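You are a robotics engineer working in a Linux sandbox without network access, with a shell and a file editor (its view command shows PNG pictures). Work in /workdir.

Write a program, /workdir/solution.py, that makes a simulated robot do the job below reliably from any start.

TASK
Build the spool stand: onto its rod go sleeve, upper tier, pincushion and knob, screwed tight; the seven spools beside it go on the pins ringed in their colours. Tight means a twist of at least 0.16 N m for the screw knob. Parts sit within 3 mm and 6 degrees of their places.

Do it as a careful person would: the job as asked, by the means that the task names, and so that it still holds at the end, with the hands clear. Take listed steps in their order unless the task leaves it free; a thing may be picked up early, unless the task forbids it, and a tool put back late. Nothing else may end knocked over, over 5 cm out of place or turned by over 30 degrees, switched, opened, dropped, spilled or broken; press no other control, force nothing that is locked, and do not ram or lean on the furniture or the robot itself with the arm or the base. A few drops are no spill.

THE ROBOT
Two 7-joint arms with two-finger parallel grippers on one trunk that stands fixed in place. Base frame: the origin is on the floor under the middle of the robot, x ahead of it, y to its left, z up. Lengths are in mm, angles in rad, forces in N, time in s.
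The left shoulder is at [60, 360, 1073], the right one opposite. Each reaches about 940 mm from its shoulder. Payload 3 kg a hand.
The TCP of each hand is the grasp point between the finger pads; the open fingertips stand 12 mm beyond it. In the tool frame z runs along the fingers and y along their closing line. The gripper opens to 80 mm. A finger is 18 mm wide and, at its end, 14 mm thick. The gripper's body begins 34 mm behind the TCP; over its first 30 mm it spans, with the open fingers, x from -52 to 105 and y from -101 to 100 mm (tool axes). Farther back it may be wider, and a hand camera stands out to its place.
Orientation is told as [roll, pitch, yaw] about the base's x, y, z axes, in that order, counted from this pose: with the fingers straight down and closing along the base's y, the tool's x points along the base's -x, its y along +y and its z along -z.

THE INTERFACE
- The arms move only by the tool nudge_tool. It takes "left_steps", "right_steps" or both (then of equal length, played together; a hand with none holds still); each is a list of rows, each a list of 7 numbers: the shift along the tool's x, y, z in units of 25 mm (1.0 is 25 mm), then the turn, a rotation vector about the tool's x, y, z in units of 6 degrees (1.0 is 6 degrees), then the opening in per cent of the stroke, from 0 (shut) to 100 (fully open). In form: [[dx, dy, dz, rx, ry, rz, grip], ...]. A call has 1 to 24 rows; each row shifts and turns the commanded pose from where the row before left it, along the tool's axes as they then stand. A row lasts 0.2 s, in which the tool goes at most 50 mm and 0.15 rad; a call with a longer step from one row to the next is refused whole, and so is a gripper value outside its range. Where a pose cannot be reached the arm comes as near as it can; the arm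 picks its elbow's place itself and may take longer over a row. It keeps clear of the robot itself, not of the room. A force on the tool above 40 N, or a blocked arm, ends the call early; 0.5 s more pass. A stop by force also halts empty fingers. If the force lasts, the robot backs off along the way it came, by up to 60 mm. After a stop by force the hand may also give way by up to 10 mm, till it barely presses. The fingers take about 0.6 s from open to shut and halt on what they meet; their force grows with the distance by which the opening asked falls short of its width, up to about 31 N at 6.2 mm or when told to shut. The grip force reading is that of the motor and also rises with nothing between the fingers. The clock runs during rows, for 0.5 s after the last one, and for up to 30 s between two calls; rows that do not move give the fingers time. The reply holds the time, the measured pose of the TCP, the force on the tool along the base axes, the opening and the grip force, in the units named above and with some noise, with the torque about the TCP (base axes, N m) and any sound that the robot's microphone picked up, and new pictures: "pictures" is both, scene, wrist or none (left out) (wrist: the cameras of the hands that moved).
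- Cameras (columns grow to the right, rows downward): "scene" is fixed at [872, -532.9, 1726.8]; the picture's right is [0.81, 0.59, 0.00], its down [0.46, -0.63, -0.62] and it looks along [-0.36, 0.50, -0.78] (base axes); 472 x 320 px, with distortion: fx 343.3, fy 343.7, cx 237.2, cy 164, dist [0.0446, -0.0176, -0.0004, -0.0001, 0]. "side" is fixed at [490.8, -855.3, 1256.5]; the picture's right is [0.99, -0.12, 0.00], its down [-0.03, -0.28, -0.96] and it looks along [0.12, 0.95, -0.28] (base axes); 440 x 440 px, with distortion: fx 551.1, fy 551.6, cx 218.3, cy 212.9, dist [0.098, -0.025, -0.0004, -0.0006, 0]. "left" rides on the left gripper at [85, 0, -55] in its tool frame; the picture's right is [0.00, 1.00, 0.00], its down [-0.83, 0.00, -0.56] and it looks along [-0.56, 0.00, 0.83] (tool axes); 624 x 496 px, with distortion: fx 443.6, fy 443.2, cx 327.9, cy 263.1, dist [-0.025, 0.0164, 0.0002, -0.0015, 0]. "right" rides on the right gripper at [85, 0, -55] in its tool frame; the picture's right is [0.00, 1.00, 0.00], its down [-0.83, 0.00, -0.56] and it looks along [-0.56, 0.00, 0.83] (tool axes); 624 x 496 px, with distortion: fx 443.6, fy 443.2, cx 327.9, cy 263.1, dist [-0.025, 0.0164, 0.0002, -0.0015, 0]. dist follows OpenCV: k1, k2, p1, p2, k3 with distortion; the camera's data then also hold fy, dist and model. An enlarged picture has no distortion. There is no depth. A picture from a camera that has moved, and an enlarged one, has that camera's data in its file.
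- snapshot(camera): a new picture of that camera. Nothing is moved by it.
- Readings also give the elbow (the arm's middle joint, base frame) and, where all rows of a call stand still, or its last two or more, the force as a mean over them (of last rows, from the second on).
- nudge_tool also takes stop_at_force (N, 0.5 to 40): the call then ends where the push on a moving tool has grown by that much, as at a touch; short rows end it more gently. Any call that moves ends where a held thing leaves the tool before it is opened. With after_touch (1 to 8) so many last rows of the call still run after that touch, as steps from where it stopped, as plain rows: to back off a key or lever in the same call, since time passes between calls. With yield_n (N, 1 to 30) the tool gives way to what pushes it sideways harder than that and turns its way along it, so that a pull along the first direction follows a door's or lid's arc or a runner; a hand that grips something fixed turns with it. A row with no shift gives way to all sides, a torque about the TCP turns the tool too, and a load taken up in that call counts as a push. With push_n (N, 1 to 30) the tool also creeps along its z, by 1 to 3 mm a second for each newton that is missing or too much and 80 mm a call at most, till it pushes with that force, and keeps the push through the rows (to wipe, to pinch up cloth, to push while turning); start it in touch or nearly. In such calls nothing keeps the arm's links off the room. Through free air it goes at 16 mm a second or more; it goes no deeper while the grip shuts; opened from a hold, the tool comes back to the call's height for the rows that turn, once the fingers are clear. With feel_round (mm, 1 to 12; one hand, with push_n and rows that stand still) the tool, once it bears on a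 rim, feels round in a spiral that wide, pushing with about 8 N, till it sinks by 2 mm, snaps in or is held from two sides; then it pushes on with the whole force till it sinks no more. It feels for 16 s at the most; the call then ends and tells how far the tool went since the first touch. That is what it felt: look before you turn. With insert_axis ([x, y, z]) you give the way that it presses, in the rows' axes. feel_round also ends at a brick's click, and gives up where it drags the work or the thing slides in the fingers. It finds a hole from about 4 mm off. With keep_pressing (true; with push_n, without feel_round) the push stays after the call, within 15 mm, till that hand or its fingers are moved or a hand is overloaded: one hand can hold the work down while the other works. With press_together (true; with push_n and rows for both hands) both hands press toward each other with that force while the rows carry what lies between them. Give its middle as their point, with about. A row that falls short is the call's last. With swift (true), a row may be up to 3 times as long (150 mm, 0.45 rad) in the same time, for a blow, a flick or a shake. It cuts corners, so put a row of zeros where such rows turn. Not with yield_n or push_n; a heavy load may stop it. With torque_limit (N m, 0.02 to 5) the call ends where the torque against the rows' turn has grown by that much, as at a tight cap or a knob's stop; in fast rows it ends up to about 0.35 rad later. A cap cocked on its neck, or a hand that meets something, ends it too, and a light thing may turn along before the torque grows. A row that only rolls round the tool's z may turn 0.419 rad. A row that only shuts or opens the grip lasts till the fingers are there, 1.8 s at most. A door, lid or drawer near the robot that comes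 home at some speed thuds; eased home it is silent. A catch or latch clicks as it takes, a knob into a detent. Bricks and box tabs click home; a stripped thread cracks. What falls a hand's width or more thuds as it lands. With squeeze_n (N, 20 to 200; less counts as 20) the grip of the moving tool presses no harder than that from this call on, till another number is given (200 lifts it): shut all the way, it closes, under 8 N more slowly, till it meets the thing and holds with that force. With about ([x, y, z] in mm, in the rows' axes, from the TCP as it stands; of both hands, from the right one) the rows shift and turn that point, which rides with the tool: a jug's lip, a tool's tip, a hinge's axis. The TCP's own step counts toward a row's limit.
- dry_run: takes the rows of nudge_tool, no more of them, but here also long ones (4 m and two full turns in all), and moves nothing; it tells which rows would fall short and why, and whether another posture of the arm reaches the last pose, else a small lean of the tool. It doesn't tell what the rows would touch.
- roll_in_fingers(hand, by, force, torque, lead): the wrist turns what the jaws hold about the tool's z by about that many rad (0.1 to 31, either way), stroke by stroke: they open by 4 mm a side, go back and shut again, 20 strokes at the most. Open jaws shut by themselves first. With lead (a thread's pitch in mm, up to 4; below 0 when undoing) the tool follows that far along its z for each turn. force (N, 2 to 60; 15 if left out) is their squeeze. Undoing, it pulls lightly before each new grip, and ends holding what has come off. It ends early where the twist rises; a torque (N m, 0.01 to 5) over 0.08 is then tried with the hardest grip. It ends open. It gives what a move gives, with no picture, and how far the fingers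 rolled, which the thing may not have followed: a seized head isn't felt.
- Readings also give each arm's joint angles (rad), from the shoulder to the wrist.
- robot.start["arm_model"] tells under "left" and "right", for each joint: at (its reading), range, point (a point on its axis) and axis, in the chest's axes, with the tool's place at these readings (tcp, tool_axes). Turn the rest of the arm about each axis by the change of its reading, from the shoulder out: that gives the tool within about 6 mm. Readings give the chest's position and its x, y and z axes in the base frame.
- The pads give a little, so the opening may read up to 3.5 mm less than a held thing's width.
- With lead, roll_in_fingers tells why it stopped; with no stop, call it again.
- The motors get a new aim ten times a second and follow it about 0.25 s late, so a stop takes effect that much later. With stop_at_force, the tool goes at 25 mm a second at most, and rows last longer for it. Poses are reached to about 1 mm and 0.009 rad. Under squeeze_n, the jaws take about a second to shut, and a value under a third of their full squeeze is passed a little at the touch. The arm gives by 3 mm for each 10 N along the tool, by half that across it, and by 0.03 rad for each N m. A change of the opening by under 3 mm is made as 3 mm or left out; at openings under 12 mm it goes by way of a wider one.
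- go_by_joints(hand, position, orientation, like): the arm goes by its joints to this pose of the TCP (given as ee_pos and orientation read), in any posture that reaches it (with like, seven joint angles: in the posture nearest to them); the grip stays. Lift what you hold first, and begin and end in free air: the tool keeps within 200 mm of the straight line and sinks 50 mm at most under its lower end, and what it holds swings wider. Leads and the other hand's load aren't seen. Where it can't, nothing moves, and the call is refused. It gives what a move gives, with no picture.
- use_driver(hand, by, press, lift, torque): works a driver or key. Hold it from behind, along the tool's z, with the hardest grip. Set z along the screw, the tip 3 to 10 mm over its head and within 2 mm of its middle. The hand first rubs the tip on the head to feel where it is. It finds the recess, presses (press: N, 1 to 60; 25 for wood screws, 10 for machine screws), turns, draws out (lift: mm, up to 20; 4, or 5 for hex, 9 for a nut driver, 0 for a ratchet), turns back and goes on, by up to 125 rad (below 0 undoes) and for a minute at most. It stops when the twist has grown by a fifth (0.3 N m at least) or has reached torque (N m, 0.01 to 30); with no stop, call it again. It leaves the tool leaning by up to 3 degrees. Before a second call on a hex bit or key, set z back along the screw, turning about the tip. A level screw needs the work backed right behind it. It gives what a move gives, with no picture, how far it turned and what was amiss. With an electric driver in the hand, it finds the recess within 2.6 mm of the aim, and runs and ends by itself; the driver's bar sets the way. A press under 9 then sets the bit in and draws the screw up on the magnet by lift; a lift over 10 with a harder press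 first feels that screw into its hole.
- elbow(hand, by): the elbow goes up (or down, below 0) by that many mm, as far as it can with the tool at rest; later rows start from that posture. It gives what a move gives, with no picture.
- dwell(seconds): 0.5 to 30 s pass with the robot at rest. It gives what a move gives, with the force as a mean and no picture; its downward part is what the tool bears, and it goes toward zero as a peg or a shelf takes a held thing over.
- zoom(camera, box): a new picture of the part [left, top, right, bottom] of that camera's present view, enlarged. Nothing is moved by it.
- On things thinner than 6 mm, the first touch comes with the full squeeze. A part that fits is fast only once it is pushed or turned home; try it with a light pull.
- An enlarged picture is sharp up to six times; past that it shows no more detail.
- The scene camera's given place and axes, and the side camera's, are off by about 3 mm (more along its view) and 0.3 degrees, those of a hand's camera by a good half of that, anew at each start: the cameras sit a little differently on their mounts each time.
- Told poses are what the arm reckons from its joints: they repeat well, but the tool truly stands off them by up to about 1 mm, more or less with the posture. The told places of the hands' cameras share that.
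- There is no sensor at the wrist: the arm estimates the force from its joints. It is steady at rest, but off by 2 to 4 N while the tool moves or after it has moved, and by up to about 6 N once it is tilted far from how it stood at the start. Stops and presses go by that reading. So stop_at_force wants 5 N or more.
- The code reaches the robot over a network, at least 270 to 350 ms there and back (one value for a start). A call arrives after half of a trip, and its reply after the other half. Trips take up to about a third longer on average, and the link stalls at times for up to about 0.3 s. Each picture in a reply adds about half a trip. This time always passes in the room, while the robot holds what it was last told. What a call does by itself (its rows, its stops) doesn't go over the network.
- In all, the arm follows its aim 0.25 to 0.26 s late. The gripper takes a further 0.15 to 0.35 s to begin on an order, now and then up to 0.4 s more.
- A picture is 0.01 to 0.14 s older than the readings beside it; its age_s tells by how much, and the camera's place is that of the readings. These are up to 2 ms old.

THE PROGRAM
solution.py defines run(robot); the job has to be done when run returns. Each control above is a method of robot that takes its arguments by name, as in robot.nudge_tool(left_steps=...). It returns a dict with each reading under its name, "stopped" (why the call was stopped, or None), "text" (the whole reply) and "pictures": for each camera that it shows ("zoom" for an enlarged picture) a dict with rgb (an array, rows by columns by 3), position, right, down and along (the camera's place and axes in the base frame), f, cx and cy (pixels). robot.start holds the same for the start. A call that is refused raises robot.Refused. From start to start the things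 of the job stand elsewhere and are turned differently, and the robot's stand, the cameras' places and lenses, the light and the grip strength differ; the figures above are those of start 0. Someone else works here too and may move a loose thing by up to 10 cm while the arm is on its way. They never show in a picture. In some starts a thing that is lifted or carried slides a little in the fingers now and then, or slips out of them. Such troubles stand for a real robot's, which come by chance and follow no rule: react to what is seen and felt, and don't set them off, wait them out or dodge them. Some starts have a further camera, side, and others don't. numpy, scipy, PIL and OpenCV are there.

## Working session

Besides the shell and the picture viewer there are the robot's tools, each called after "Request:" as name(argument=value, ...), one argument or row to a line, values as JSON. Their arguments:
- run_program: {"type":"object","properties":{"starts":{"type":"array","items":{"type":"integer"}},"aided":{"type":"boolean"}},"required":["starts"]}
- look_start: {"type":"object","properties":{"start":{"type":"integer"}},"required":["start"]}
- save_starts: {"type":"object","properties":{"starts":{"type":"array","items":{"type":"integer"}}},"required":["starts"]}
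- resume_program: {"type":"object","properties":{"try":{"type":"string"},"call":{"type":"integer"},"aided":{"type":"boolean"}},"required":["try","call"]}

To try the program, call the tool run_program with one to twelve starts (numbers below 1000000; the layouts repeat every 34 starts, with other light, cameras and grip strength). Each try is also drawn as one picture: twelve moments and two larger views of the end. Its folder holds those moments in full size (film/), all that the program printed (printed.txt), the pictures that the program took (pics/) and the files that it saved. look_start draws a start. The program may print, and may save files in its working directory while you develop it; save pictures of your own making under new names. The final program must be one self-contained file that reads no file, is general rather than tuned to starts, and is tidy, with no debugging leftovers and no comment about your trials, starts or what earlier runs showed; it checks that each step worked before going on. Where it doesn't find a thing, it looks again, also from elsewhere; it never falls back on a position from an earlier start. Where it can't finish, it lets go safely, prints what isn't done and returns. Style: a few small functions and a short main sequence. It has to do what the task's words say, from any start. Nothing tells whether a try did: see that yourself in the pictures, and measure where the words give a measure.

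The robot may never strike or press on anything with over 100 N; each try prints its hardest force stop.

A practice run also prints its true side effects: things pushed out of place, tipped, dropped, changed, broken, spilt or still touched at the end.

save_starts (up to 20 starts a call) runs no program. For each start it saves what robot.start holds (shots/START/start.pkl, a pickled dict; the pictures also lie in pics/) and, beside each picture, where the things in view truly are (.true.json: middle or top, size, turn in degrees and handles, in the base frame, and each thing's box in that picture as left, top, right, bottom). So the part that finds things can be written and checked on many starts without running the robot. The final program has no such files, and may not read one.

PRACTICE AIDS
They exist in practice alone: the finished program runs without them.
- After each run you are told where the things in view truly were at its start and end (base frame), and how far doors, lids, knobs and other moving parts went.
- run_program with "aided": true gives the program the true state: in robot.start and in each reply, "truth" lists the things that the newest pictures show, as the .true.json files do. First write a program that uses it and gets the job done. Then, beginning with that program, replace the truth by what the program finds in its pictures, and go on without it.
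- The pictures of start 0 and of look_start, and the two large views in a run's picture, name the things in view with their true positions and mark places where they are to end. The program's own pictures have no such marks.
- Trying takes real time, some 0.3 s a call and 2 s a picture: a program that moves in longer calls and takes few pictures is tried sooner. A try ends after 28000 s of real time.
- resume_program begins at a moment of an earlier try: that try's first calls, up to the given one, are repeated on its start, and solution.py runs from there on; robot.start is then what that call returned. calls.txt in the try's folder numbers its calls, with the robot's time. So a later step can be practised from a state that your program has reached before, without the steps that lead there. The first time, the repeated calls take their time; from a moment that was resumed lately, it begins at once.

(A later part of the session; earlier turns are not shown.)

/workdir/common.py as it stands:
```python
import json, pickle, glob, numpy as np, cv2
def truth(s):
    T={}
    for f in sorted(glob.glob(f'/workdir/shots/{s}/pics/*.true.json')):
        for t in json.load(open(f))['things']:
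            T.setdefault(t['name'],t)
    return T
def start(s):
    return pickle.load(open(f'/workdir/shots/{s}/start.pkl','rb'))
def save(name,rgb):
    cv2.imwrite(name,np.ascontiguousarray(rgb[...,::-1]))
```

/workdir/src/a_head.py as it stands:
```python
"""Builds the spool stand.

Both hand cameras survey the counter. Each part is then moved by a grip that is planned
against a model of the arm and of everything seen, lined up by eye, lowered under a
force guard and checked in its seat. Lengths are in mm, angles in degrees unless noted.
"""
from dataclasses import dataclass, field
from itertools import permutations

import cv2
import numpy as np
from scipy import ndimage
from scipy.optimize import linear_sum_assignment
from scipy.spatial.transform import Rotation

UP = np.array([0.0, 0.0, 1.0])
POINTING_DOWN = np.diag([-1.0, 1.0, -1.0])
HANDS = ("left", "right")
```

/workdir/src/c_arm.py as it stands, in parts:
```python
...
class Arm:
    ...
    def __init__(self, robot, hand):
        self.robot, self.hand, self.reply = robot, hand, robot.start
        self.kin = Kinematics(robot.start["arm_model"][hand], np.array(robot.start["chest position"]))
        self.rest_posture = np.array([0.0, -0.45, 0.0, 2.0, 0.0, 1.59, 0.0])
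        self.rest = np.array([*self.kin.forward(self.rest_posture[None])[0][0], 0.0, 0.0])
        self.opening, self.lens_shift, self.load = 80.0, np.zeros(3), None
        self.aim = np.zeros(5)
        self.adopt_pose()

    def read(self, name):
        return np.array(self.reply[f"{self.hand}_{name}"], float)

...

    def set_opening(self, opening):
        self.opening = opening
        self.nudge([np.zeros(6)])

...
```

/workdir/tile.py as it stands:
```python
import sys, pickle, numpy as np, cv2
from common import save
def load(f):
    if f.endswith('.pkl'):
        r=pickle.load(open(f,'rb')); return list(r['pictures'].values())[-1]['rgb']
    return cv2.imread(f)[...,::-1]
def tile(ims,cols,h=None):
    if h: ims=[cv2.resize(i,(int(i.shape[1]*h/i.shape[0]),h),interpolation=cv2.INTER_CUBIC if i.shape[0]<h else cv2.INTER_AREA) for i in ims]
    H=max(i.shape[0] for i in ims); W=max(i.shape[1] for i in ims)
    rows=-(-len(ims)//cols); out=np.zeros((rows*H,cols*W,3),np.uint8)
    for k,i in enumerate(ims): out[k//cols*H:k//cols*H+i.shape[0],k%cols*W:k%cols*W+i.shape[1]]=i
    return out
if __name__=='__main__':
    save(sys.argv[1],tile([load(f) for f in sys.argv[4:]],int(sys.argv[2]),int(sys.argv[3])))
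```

View /workdir/v/a.png

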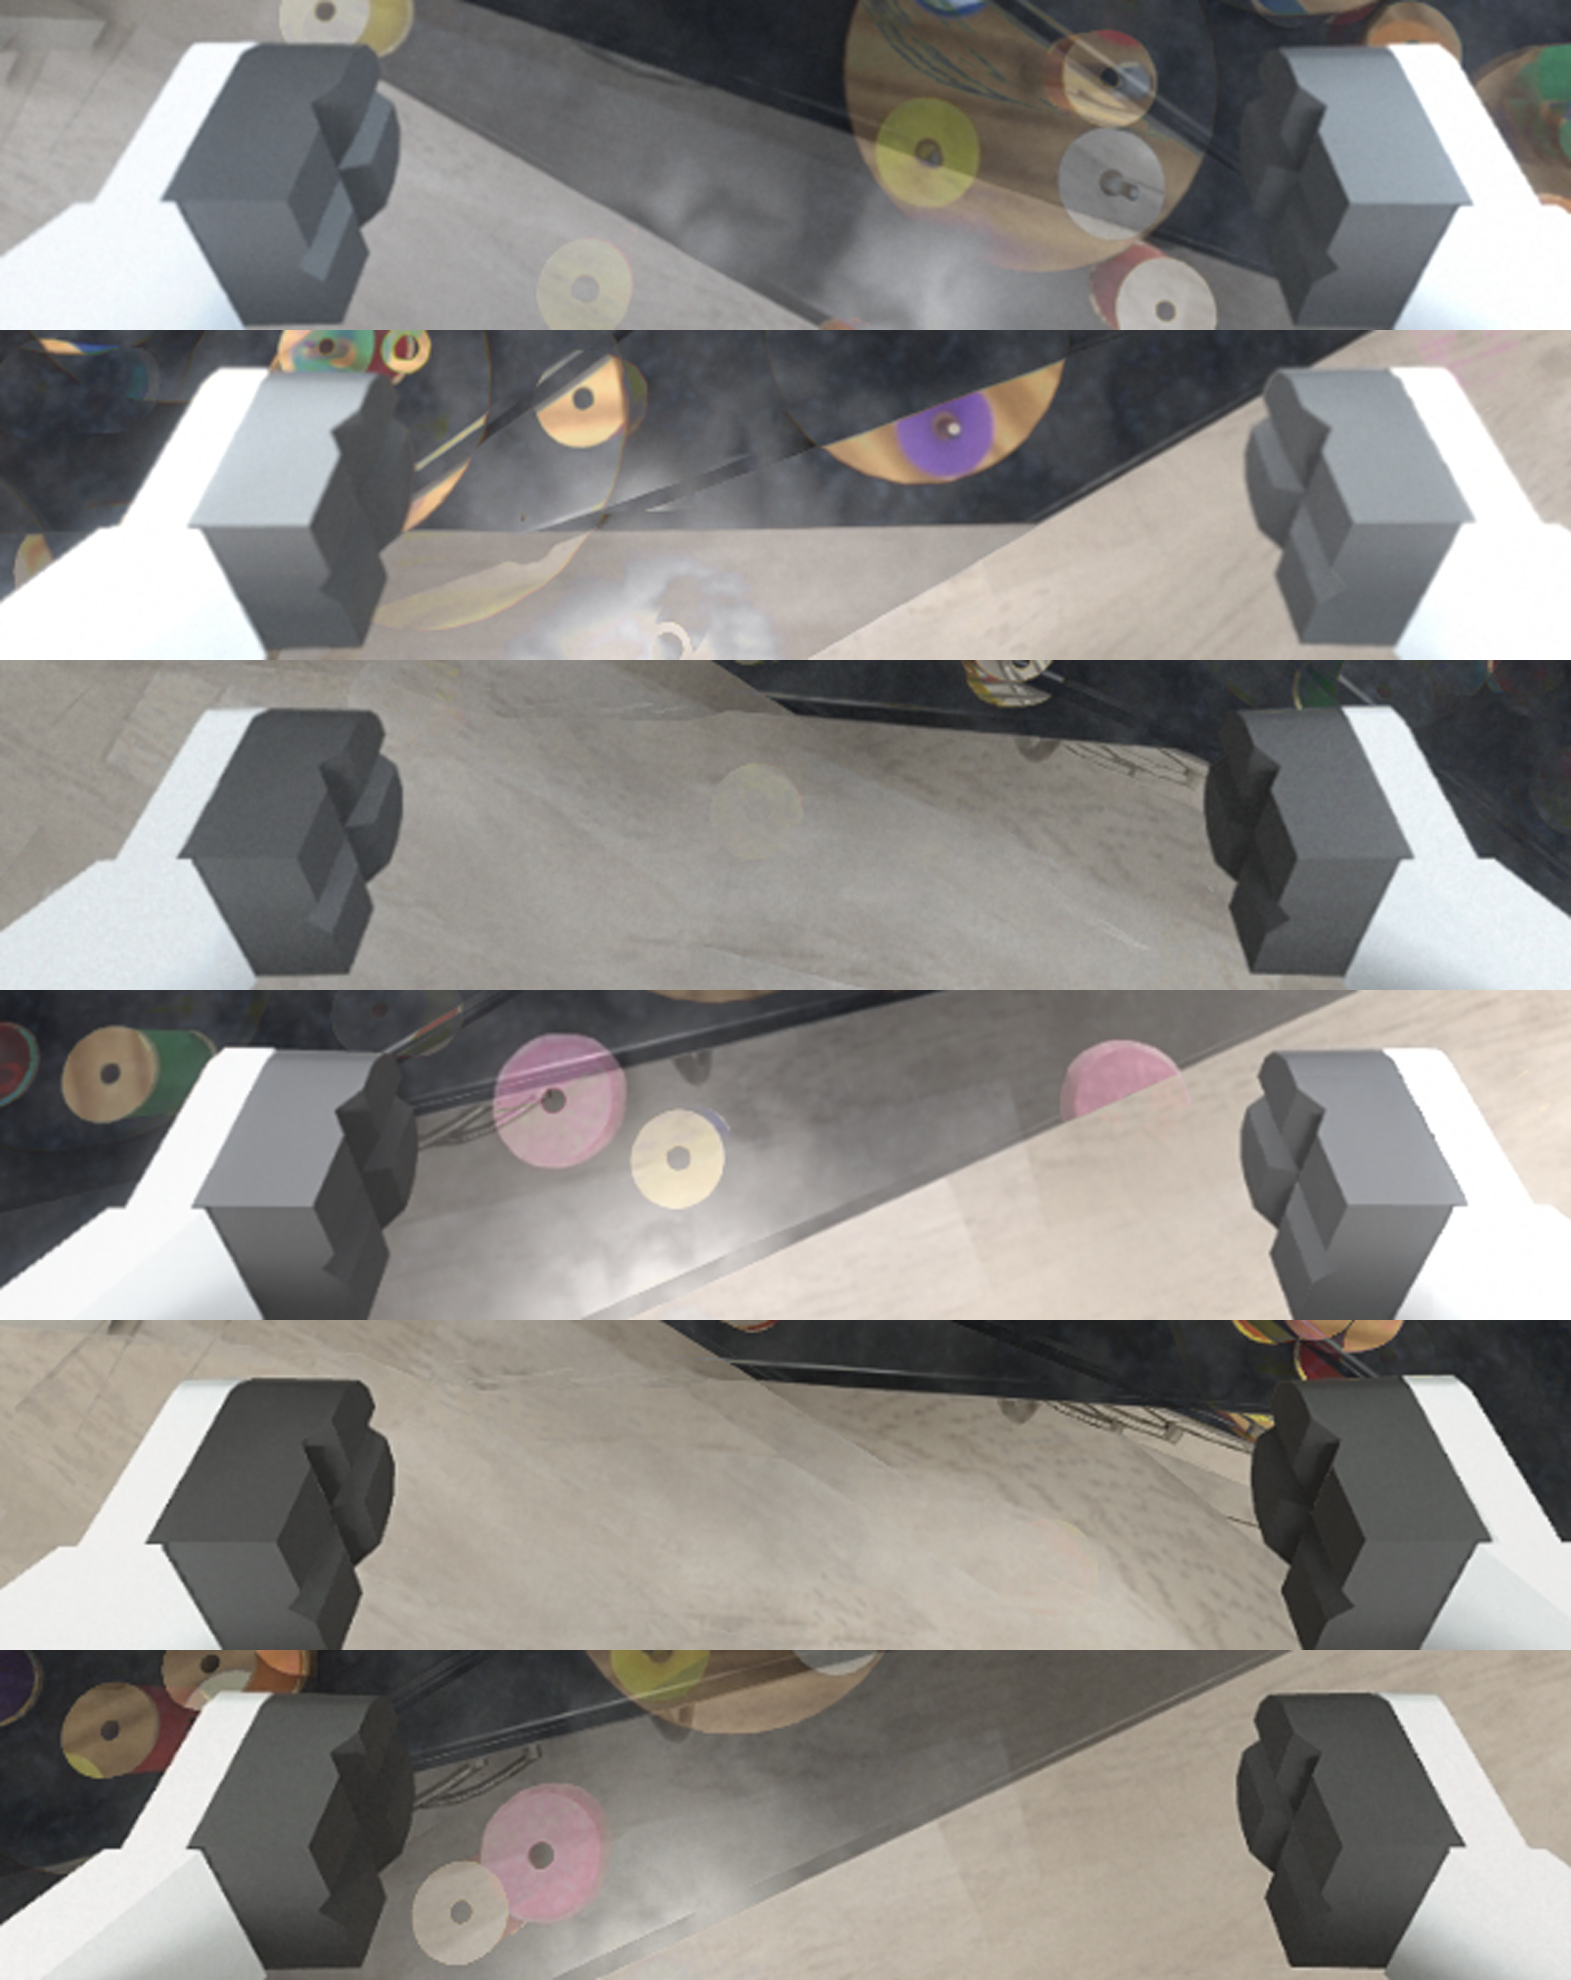

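```bash
cd /workdir; cat > src/d_eye.py <<'E'


# ---------------------------------------------------------------- pictures and edge fitting

def unit(v):
    return v / (np.linalg.norm(v, axis=-1, keepdims=True) + 1e-9)


def lookup(image, pixels):
    """The image's values at these pixel positions (any shape), zero outside."""
    flat = pixels.reshape(-1, 2).astype(np.float32)
    grid = np.resize(flat, (len(flat) // 1024 + 1, 1024, 2))
    values = cv2.remap(image, grid, None, cv2.INTER_LINEAR).reshape(-1, *image.shape[2:])
    return values[:len(flat)].reshape(*pixels.shape[:-1], *image.shape[2:])


def edge_field(rgb, faint=5.0):
    """Per pixel the cosine and sine of twice the edge normal's angle, fading with contrast."""
    smooth = cv2.GaussianBlur(rgb, (0, 0), 0.8)
    du, dv = (cv2.Sobel(smooth, -1, *order, scale=1 / 8) for order in ((1, 0), (0, 1)))
    uu, vv, uv = (du * du).sum(2), (dv * dv).sum(2), (du * dv).sum(2)
    return np.dstack([uu - vv, 2 * uv]) / (uu + vv + faint ** 2)[..., None]


def doubled(normals):
    u, v = normals[..., 0], normals[..., 1]
    return np.stack([u * u - v * v, 2 * u * v], -1)


class Camera:
    """A pinhole with lens distortion; `blind` marks the pixels that the fingers cover."""

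    def __init__(self, position, axes, lens):
        self.position, self.axes, self.lens = position, axes, lens
        self.blind = np.zeros(lens["rgb"].shape[:2], np.uint8)

    def pixels(self, points):
        x, y, depth = np.moveaxis((points - self.position) @ self.axes.T, -1, 0)
        x, y = (np.clip(v / np.maximum(depth, 1.0), -2, 2) for v in (x, y))
        (k1, k2, p1, p2, _), lens, r2 = self.lens["dist"], self.lens, x * x + y * y
        grow = 1 + k1 * r2 + k2 * r2 * r2
        return np.stack([lens["cx"] + lens["f"] * (x * grow + 2 * p1 * x * y + p2 * (r2 + 2 * x * x)),
                         lens["cy"] + lens["fy"] * (y * grow + 2 * p2 * x * y + p1 * (r2 + 2 * y * y))], -1)

    def mask_fingers(self, tcp, axes, opening):
        half = opening / 2
        for side in (-1, 1):
            for box in (((-10, 10), (half - 1, half + 15), (-11, 13)), ((-11, 11), (half + 6, half + 27), (-36, -9))):
                corners = np.array(list(product(*box))) * [1, side, 1]
                outline_px = self.pixels(tcp + corners @ axes.T).round().astype(np.int32)
                cv2.fillConvexPoly(self.blind, cv2.convexHull(outline_px), 1)
        self.blind = cv2.dilate(self.blind, np.ones((5, 5), np.uint8))

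    def shows(self, pixels):
        return lookup((1 - self.blind[3:-3, 3:-3]).astype(np.float32), pixels - 3) > 0.99


class Picture(Camera):
    def __init__(self, shot, shift):
        super().__init__(shot["position"] + shift, np.array([shot[k] for k in ("right", "down", "along")]), shot)
        self.rgb = shot["rgb"].astype(np.float32)

    @cached_property
    def field(self):
        return cv2.GaussianBlur(edge_field(self.rgb), (0, 0), 1.0)

    def edge_steps(self, pixels, normals, span=7):
        """Offsets along each normal and the weight of a colour step there."""
        offsets = np.arange(-span - 1.0, span + 1.5, 0.5)
        line = pixels[:, None] + offsets[:, None] * normals[:, None]
        along = normals[:, None, ::-1] * [1, -1]
        colours = sum(lookup(self.rgb, line + k * along) for k in (-1, 0, 1)) / 3
        slope = np.linalg.norm(ndimage.gaussian_filter1d(colours, 1.6, axis=1, order=1), axis=2) * 2
        before, here, after = slope[:, :-2], slope[:, 1:-1], slope[:, 2:]
        peak = (here > before) & (here >= after)
        centre = 0.25 * (after - before) / np.maximum(2 * here - before - after, 1e-6)
        return offsets[1:-1] + np.where(peak, centre, 0), peak * here ** 2 / (here ** 2 + 6.0 ** 2)


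def edge_samples(picture, points, tangents, origin, freedoms):
    """Pixels and normals of edge points, and how the pixels move with each freedom."""
    pixels = picture.pixels(points)
    normals = unit(picture.pixels(points + 0.1 * tangents) - pixels)[:, ::-1] * [1, -1]
    motion = freedoms[:, :3] + np.cross(np.radians(freedoms[:, 3:]), (points - origin)[:, None])
    return pixels, normals, (picture.pixels(points[:, None] + 0.01 * motion) - pixels[:, None]) / 0.01


def coarse_match(pictures, samples, reach):
    """The grid point of the first two freedoms at which the edge directions agree best."""
    ticks = np.linspace(-reach, reach, 2 * int(min(reach * 1.5, 24)) + 1)
    grid = np.array(list(product(ticks, ticks)))
    votes = -1e-3 * np.linalg.norm(grid, axis=1)
    for picture, (pixels, normals, flow) in zip(pictures, samples):
        moved = pixels + np.einsum("gk,nkd->gnd", grid, flow[:, :2])
        votes += (lookup(picture.field, moved) * doubled(normals)).sum((1, 2))
    return grid[np.argmax(votes)]


def fine_match(pictures, samples):
    """Robust least squares over all freedoms; also gives the share of edges that were met."""
    slopes = np.vstack([np.einsum("nkd,nd->nk", flow, normals) for _, normals, flow in samples])
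    offsets, strength = map(np.vstack, zip(*(picture.edge_steps(pixels, normals)
                                             for picture, (pixels, normals, _) in zip(pictures, samples))))
    amounts = np.zeros(slopes.shape[1])
    for width in np.geomspace(3.0, 1.0, 10):
        miss = offsets - (slopes @ amounts)[:, None]
        weight = strength * np.exp(-0.5 * (miss / width) ** 2)
        weight /= np.maximum(weight.sum(1, keepdims=True), 1)
        met = weight.sum(1)
        amounts += np.linalg.solve((slopes.T * met) @ slopes + 4 * np.eye(len(amounts)),
                                   slopes.T @ (weight * miss).sum(1) - 4 * amounts)
    return amounts, met.mean()


def align(pictures, edges, place, axes, freedoms, reach):
    """Moves a body until its edges lie on those in the pictures.

    `edges(picture, place, axes)` gives the visible edge points and tangents. A freedom is a
    shift and a turn; the first two are searched within `reach`. Returns the place, the axes
    and the share of edges met (0 where too little is in view).
    """
    freedoms, share = np.array(freedoms, float), 0.0
    for stage in ("coarse", "fine", "fine"):
        samples = [edge_samples(picture, *edges(picture, place, axes), place, freedoms) for picture in pictures]
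        if sum(len(pixels) for pixels, _, _ in samples) < 20:
            return place, axes, 0.0
        if stage == "coarse":
            twist = coarse_match(pictures, samples, reach) @ freedoms[:2]
        else:
            amounts, share = fine_match(pictures, samples)
            twist = amounts @ freedoms
        place, axes = place + twist[:3], Rotation.from_rotvec(twist[3:], degrees=True).as_matrix() @ axes
    return place, axes, share
E
sed -i 's/^from itertools import permutations/from functools import cached_property\nfrom itertools import permutations, product/' src/a_head.py
cat > load.py <<'E'
import glob,pickle,time,sys
for _f in sorted(glob.glob('/workdir/src/*.py')): exec(compile(open(_f).read(),_f,'exec'))
from common import truth,start,save
from tile import tile
def axes_of(r,h): return Rotation.from_euler("xyz", r[h+"_orientation"]).as_matrix() @ POINTING_DOWN
E
cat > fing.py <<'E'
exec(open('load.py').read())
# average edge picture over all starts
acc=0
for s in range(40):
    d=start(s)
    for h in HANDS:
        acc=acc+d['pictures'][h]['rgb'].astype(float)/80
p=d['pictures']['left']; P=Picture(p,0); R=axes_of(d,'left'); tcp=np.array(d['left_ee_pos'])
print(R.T@(P.position-tcp), P.axes@R)
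def back(u,v,ax,val):
    pt=cv2.undistortPoints(np.array([[[u,v]]],float),np.array([[p['f'],0,p['cx']],[0,p['fy'],p['cy']],[0,0,1]]),p['dist'])[0,0]
    dd=R.T@(P.axes.T@[*pt,1]); o=R.T@(P.position-tcp); return (o+dd*(val-o[ax])/dd[ax]).round(1)
k=330/131
# start 16 right picture, corners read off the enlarged median
for name,(x,y),ax,val in [('white tip outer',(200,1697),0,9),('white notch',(125,1850),0,9),('pad tip',(268,1700),0,9),('pad rear outer',(188,1847),0,9),('pad rear inner',(310,1847),0,9),('rear face near',(203,1850),2,-9),('rear face far',(268,1968),2,-9),('rear far inner',(360,1966),2,-9),('tip inner',(378,1697),0,9),('wing',(0,1925),0,10),('wing top',(105,1850),0,10),
   ('R white tip outer',(1440,1697),0,9),('R notch',(1528,1847),0,9),('R pad tip',(1385,1697),0,9),('R pad rear outer',(1465,1846),0,9),('R pad rear inner',(1343,1846),0,9),('R rear near',(1450,1848),2,-9),('R rear far',(1385,1968),2,-9)]:
    print(name,back(x/k-0.3,(y-1650)/k+365-0.3,ax,val))
E
python fing.py
```

```text
[ 84.39366207   1.03099771 -54.36889595] [[ 6.98399868e-04  1.00000060e+00 -8.01398402e-04]
 [-8.27525894e-01  1.52801898e-04 -5.61446072e-01]
 [-5.61445149e-01  1.02619945e-03  8.27524545e-01]]
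white tip outer [  9.  -52.8  10.2]
white notch [  9.  -51.7  -4.5]
pad tip [  9.  -46.8   9.9]
pad rear outer [  9.  -47.   -4.2]
pad rear inner [  9.  -37.8  -4.2]
rear face near [ 15.9 -41.5  -9. ]
rear face far [  0.8 -41.3  -9. ]
rear far inner [  1.1 -34.2  -9. ]
tip inner [  9.  -37.4  10.3]
wing [ 10.  -56.6 -10.9]
wing top [ 10.  -52.4  -5.1]
R white tip outer [ 9.  54.2 10.1]
R notch [ 9.  54.3 -4.4]
R pad tip [ 9.  49.4 10.1]
R pad rear outer [ 9.  49.6 -4.3]
R pad rear inner [ 9.  40.2 -4.2]
R rear near [15.9 44.  -9. ]
R rear far [ 0.5 43.9 -9. ]
```

```bash
cd /workdir; cat > fing.py <<'E'
exec(open('load.py').read())
L=np.array([[(9,53.4,8.5),(9,53.1,-3.5)],[(9,48.2,8.5),(9,48.3,-3.5)],[(9,47,-4.3),(9,40,-4.3)],[(8,47.2,-4.3),(-8,47.4,-4.0)],[(9,52,10.2),(9,40,10.2)],[(-9,46,-3.7),(-9,40,-3.7)]],float)
def mk(L):
    LL=np.vstack([L,L*[1,-1,1]])
    pts=np.linspace(LL[:,0],LL[:,1],12).reshape(-1,3); tan=np.tile(unit(LL[:,1]-LL[:,0]),(12,1))
    return pts,tan
data=[]
for s in range(40):
    d=start(s)
    for h in HANDS: data.append((Picture(d['pictures'][h],0),axes_of(d,h),np.array(d[h+'_ee_pos']),d[h+'_opening']))
for it in range(3):
    pts,tan=mk(L); out=[]; res=[]; told=[]
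    for P,R,tcp,op in data:
        def edges(pic,place,axes):
            w=place+pts@axes.T; ok=pic.shows(pic.pixels(w)); return w[ok],(tan@axes.T)[ok]
        fr=np.hstack([np.array([[0,1,0],[.56,0,.83],[.83,0,-.56]])@R.T,np.zeros((3,3))])*2
        pl,ax,sh=align([P],edges,tcp,R,fr,3)
        out.append([*(R.T@(tcp-pl)),sh]); told.append(R.T@(P.position-tcp))
        w=pl+pts@R.T; px,n,fl=edge_samples(P,w,tan@R.T,pl,np.hstack([R.T,np.zeros((3,3))]))
        o,st=P.edge_steps(px,n); ww=st*np.exp(-.5*(o/2)**2); r=(ww*o).sum(1)/(ww.sum(1)+1e-6); r[(ww.sum(1)<.3)|~P.shows(px)]=np.nan
        sl=np.einsum('nkd,nd->nk',fl,n)
        res.append(r[:,None]*sl/(sl**2).sum(1,keepdims=True))
    out=np.array(out); told=np.array(told); res=np.array(res).reshape(-1,12,2,6,3)*np.array([[1,1,1],[1,-1,1]])[:,None]
    print('shift mean',out.mean(0).round(2),'sd',out.std(0).round(2),'min share',out[:,3].min().round(2))
    print('told sd',told.std(0).round(2),told.mean(0).round(2),'told+shift sd',(told+out[:,:3]).std(0).round(2))
    L[:,0]+=np.nanmedian(res[:,:4],(0,1,2)); L[:,1]+=np.nanmedian(res[:,-4:],(0,1,2))
    L-=out[:,:3].mean(0)*[1,0,1]
    print('scatter',np.linalg.norm(np.nanstd(res,(0,1,2)),axis=1).round(2))
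print(L.round(2).tolist()); print(np.c_[told,out][:8].round(2))
E
python fing.py 2>&1 | grep -v Warn
```

```text
shift mean [-0.29  0.23  0.68  0.63] sd [1.32 2.03 1.23 0.13] min share 0.4
told sd [0.92 0.92 0.5 ] [ 8.511e+01 -2.000e-02 -5.460e+01] told+shift sd [1.4  1.9  1.25]
scatter [0.13 0.07 0.13 0.07 0.17 0.15]
shift mean [-0.25  0.54  0.28  0.7 ] sd [1.28 1.98 1.22 0.14] min share 0.44
told sd [0.92 0.92 0.5 ] [ 8.511e+01 -2.000e-02 -5.460e+01] told+shift sd [1.32 1.78 1.19]
scatter [0.09 0.06 0.13 0.07 0.18 0.16]
shift mean [-0.22  0.31  0.16  0.73] sd [1.32 1.86 1.28 0.15] min share 0.33
told sd [0.92 0.92 0.5 ] [ 8.511e+01 -2.000e-02 -5.460e+01] told+shift sd [1.26 1.62 1.27]
scatter [0.08 0.06 0.13 0.06 0.16 0.14]
[[[9.62, 53.2, 7.38], [9.77, 53.13, -4.63]], [[9.78, 48.25, 7.37], [9.75, 48.3, -4.63]], [[9.74, 47.0, -5.46], [9.79, 40.0, -5.38]], [[8.76, 47.23, -5.46], [-7.24, 47.46, -5.19]], [[9.94, 52.0, 9.29], [9.86, 40.0, 9.2]], [[-8.39, 46.0, -5.09], [-8.3, 40.0, -4.92]]]
[[ 8.430e+01  7.000e-01 -5.430e+01 -1.140e+00  1.000e-02  7.400e-01
   8.500e-01]
 [ 8.580e+01  6.000e-01 -5.510e+01 -1.880e+00 -1.070e+00  3.700e-01
   8.700e-01]
 [ 8.560e+01 -1.400e+00 -5.400e+01  1.900e-01 -1.350e+00 -3.300e-01
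   5.000e-01]
 [ 8.360e+01  4.000e-01 -5.510e+01  2.220e+00  5.300e-01 -1.010e+00
   8.600e-01]
 [ 8.600e+01 -6.400e-01 -5.420e+01  1.590e+00  3.590e+00  5.100e-01
   5.900e-01]
 [ 8.419e+01 -3.900e-01 -5.507e+01 -8.600e-01  2.100e-01  1.090e+00
   7.500e-01]
 [ 8.580e+01  7.000e-01 -5.460e+01 -1.380e+00 -2.700e+00 -2.630e+00
   7.600e-01]
 [ 8.529e+01 -9.000e-01 -5.497e+01  7.800e-01 -2.010e+00 -4.000e-01
   6.300e-01]]
```

```bash
cd /workdir; python - <<'E'
s=open('src/d_eye.py').read()
a=s.index('def coarse_match'); b=s.index('def fine_match')
s=s[:a]+'''def coarse_match(pictures, samples, reach):
    """The grid point, within `reach` of the first freedoms, where the edge directions agree best."""
    gain = np.abs(np.vstack([flow for _, _, flow in samples])).mean(0).max(1)
    ticks = [np.linspace(-r, r, 2 * min(int(r * g / 2.5) + 1, 40) + 1) for r, g in zip(reach, gain)]
    grid = np.array(list(product(*ticks)), np.float32)
    votes = -1e-3 * np.linalg.norm(grid, axis=1)
    for picture, (pixels, normals, flow) in zip(pictures, samples):
        moved = pixels.astype(np.float32) + np.tensordot(grid, flow[:, :len(reach)].astype(np.float32), (1, 1))
        votes += lookup(picture.field, moved).reshape(len(grid), -1) @ doubled(normals).ravel()
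    return grid[np.argmax(votes)]


'''+s[b:]
s=s.replace("@ freedoms[:2]","@ freedoms[:len(reach)]").replace("the first two are searched within `reach`","the first ones are searched within `reach`")
open('src/d_eye.py','w').write(s)
E
sed -i 's/tcp,R,fr,3)/tcp,R,fr,[3,3,3])/; s/print(L.round(2).tolist()).*/print(L.round(2).tolist()); print(np.sort(out[:,3]).round(2))/' fing.py; time python fing.py 2>&1 | grep -v Warn
```

```text
shift mean [-1.61  0.25  1.7   0.73] sd [1.94 1.35 1.63 0.05] min share 0.62
told sd [0.92 0.92 0.5 ] [ 8.511e+01 -2.000e-02 -5.460e+01] told+shift sd [1.54 0.95 1.61]
scatter [0.12 0.05 0.12 0.07 0.11 0.1 ]
shift mean [-0.    0.26 -0.    0.82] sd [1.93 1.35 1.65 0.06] min share 0.66
told sd [0.92 0.92 0.5 ] [ 8.511e+01 -2.000e-02 -5.460e+01] told+shift sd [1.54 0.95 1.62]
scatter [0.08 0.05 0.12 0.06 0.11 0.1 ]
shift mean [-0.    0.26  0.    0.83] sd [1.93 1.35 1.66 0.06] min share 0.67
told sd [0.92 0.92 0.5 ] [ 8.511e+01 -2.000e-02 -5.460e+01] told+shift sd [1.54 0.95 1.63]
scatter [0.08 0.05 0.12 0.06 0.11 0.1 ]
[[[10.45, 53.16, 6.81], [10.61, 53.09, -5.19]], [[10.64, 48.23, 6.81], [10.61, 48.29, -5.19]], [[10.61, 47.0, -6.01], [10.65, 40.0, -5.94]], [[9.62, 47.22, -6.02], [-6.38, 47.45, -5.75]], [[10.76, 52.0, 8.67], [10.69, 40.0, 8.6]], [[-7.51, 46.0, -5.63], [-7.44, 40.0, -5.5]]]
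[0.67 0.67 0.72 0.72 0.72 0.75 0.76 0.76 0.76 0.76 0.77 0.77 0.78 0.78
 0.78 0.79 0.79 0.79 0.79 0.79 0.79 0.79 0.8  0.8  0.8  0.8  0.81 0.81
 0.82 0.82 0.82 0.82 0.82 0.83 0.83 0.83 0.83 0.83 0.83 0.83 0.83 0.83
 0.84 0.84 0.85 0.85 0.85 0.85 0.85 0.86 0.86 0.86 0.86 0.87 0.87 0.87
 0.87 0.87 0.87 0.87 0.87 0.88 0.88 0.88 0.89 0.9  0.9  0.9  0.9  0.9
 0.91 0.91 0.91 0.92 0.92 0.92 0.92 0.93 0.93 0.93]
real	0m8.651s
user	0m14.745s
sys	0m1.634s
```

```bash
cd /workdir; cat >> fing.py <<'E'
for n,v in (('true',told+out[:,:3]),('told',told),('shift',out[:,:3])):
    w,V=np.linalg.eigh(np.cov(v.T)); print(n,v.mean(0).round(2),np.sqrt(w).round(2),V.T.round(2).tolist())
rot=np.array([Rotation.from_matrix((P.axes@R).T@np.array([[0,1,0],[-.829,0,-.559],[-.559,0,.829]])).as_rotvec(degrees=True) for P,R,_,_ in data])
print('rot',rot.mean(0).round(2),rot.std(0).round(2))
print(np.corrcoef(np.c_[told+out[:,:3],told,rot].T).round(1))
print(sorted(set((P.lens['f'],P.lens['cx']) for P,_,_,_ in data)))
E
python fing.py 2>&1 | grep -v Warn | tail -15
```

```text
 0.91 0.91 0.91 0.92 0.92 0.92 0.92 0.93 0.93 0.93]
true [ 85.11   0.24 -54.6 ] [0.93 1.03 2.02] [[-0.14, 0.99, 0.05], [-0.73, -0.07, -0.68], [-0.66, -0.13, 0.74]]
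told [ 8.511e+01 -2.000e-02 -5.460e+01] [0.49 0.92 0.93] [[-0.09, -0.07, 0.99], [-0.75, 0.66, -0.02], [-0.66, -0.75, -0.12]]
shift [-0.    0.26  0.  ] [1.29 1.34 2.22] [[-0.45, -0.48, -0.75], [-0.39, 0.86, -0.32], [-0.8, -0.14, 0.58]]
rot [ 0.01 -0.23  0.  ] [0.05 0.07 0.05]
[[ 1.   0.2 -0.6 -0.2 -0.1 -0.  -0.3 -0.1  0. ]
 [ 0.2  1.  -0.2  0.1 -0.   0.1  0.1  0.1 -0. ]
 [-0.6 -0.2  1.   0.1 -0.   0.1  0.2 -0.1 -0.1]
 [-0.2  0.1  0.1  1.   0.   0.1 -0.   0.  -0. ]
 [-0.1 -0.  -0.   0.   1.   0.1 -0.   0.   0. ]
 [-0.   0.1  0.1  0.1  0.1  1.  -0.   0.1 -0. ]
 [-0.3  0.1  0.2 -0.  -0.  -0.   1.  -0.2 -0.1]
 [-0.1  0.1 -0.1  0.   0.   0.1 -0.2  1.  -0.1]
 [ 0.  -0.  -0.1 -0.   0.  -0.  -0.1 -0.1  1. ]]
[(443.6, 327.9)]
```

```bash
cd /workdir; cat > t1.py <<'E'
exec(open('load.py').read())
for d in sorted(glob.glob('runs/010_*'))[:3]:
    st,out=pickle.load(open(d+'/survey.pkl','rb'))
    for h,r,p in [(h,st,st['pictures'][h]) for h in HANDS]+out:
        R=axes_of(r,h); A=np.array([p['right'],p['down'],p['along']])
        print(d[-7:],h,(R.T@(p['position']-r[h+'_ee_pos'])).round(1),Rotation.from_matrix((A@R).T@np.array([[0,1,0],[-.829,0,-.559],[-.559,0,.829]])).as_rotvec(degrees=True).round(2),p['age_s'])
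E
python t1.py | head -24
```

```text
_start0 left [ 84.3   0.7 -54.3] [ 0.05 -0.27  0.02] 0.046
_start0 right [ 85.8   0.6 -55.1] [ 0.03 -0.28 -0.03] 0.046
_start0 left [ 85.    0.2 -53.5] [-0.04 -0.17 -0.03] 0.039
_start0 left [ 85.2  -0.  -53.9] [ 0.01 -0.2  -0.03] 0.033
_start0 left [ 85.2  -0.2 -53.8] [-0.08 -0.21 -0.02] 0.048
_start0 left [ 85.1  -0.5 -53.7] [-0.01 -0.17 -0.07] 0.042
_start0 right [ 84.7   0.5 -56. ] [ 0.   -0.15  0.06] 0.034
_start0 right [ 84.6   0.2 -55.8] [ 0.06 -0.15  0.03] 0.028
_start0 right [ 84.7   0.4 -56.2] [ 0.09 -0.1  -0.02] 0.053
_start0 right [ 84.4  -0.3 -55.5] [ 0.06 -0.16 -0.03] 0.048
_start0 right [ 84.7  -0.2 -55.7] [ 0.02 -0.15  0.  ] 0.029
start14 left [ 85.8  -0.9 -54.4] [-0.01 -0.3  -0.  ] 0.101
start14 right [ 83.9  -0.2 -55.2] [ 0.   -0.34 -0.04] 0.112
start14 left [ 83.7   0.4 -55.5] [-0.04 -0.13 -0.01] 0.114
start14 left [ 83.4   0.7 -55.4] [ 0.01 -0.21 -0.04] 0.096
start14 left [ 83.7   0.4 -55.9] [ 0.02 -0.09 -0.06] 0.096
start14 left [ 83.6   0.7 -55. ] [-0.04 -0.13 -0.01] 0.115
start14 left [ 83.9   1.1 -55.2] [ 0.05 -0.09  0.01] 0.111
start14 right [ 85.6  -0.5 -54.3] [ 0.04 -0.18  0.06] 0.104
start14 right [ 86.   -0.5 -54.3] [ 0.05 -0.13  0.01] 0.12
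start14 right [ 86.   -0.1 -53.9] [ 0.07 -0.18  0.01] 0.106
start14 right [ 86.1  -0.1 -54.3] [ 0.1  -0.12  0.  ] 0.116
start16 left [ 85.5   1.5 -54.1] [ 0.01 -0.29 -0.  ] 0.023
start16 right [ 85.9  -1.  -54.9] [ 0.02 -0.3  -0.05] 0.037
```

```bash
cd /workdir; ls runs/005_start0/*.pkl runs/006_start0/*.pkl runs/007_start0/*.pkl runs/008_start8/*.pkl | tr '\n' ' '; python tile.py v/a.png 4 380 $(ls runs/005_start0/*.pkl | head -12)
```

```text
runs/005_start0/base_a.pkl runs/005_start0/base_a_full.pkl runs/005_start0/base_b.pkl runs/005_start0/base_b_full.pkl runs/005_start0/cush_a.pkl runs/005_start0/cush_a_full.pkl runs/005_start0/pads0.pkl runs/005_start0/pads40.pkl runs/005_start0/rod_a.pkl runs/005_start0/rod_a_full.pkl runs/005_start0/rod_b.pkl runs/005_start0/rod_b_full.pkl runs/005_start0/sleeve_a.pkl runs/005_start0/sleeve_a_full.pkl runs/005_start0/tier_a.pkl runs/005_start0/tier_a_full.pkl runs/005_start0/tier_b.pkl runs/005_start0/tier_b_full.pkl runs/006_start0/s-50.pkl runs/006_start0/s-50_pre.pkl runs/006_start0/s0.pkl runs/006_start0/s0_pre.pkl runs/006_start0/s20.pkl runs/006_start0/s20_pre.pkl runs/006_start0/s35.pkl runs/006_start0/s35_pre.pkl runs/006_start0/sl-70.pkl runs/006_start0/sl-70_pre.pkl runs/007_start0/pincushion_hover.pkl runs/007_start0/sleeve_hover.pkl runs/007_start0/tier_hover.pkl runs/008_start8/k0.pkl runs/008_start8/k1.pkl runs/008_start8/k2.pkl runs/008_start8/k3.pkl runs/008_start8/knob_hover.pkl runs/008_start8/knob_pre.pkl runs/008_start8/kz.pkl runs/008_start8/kz0.pkl runs/008_start8/kz1.pkl runs/008_start8/kz2.pkl runs/008_start8/kz3.pkl 
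```

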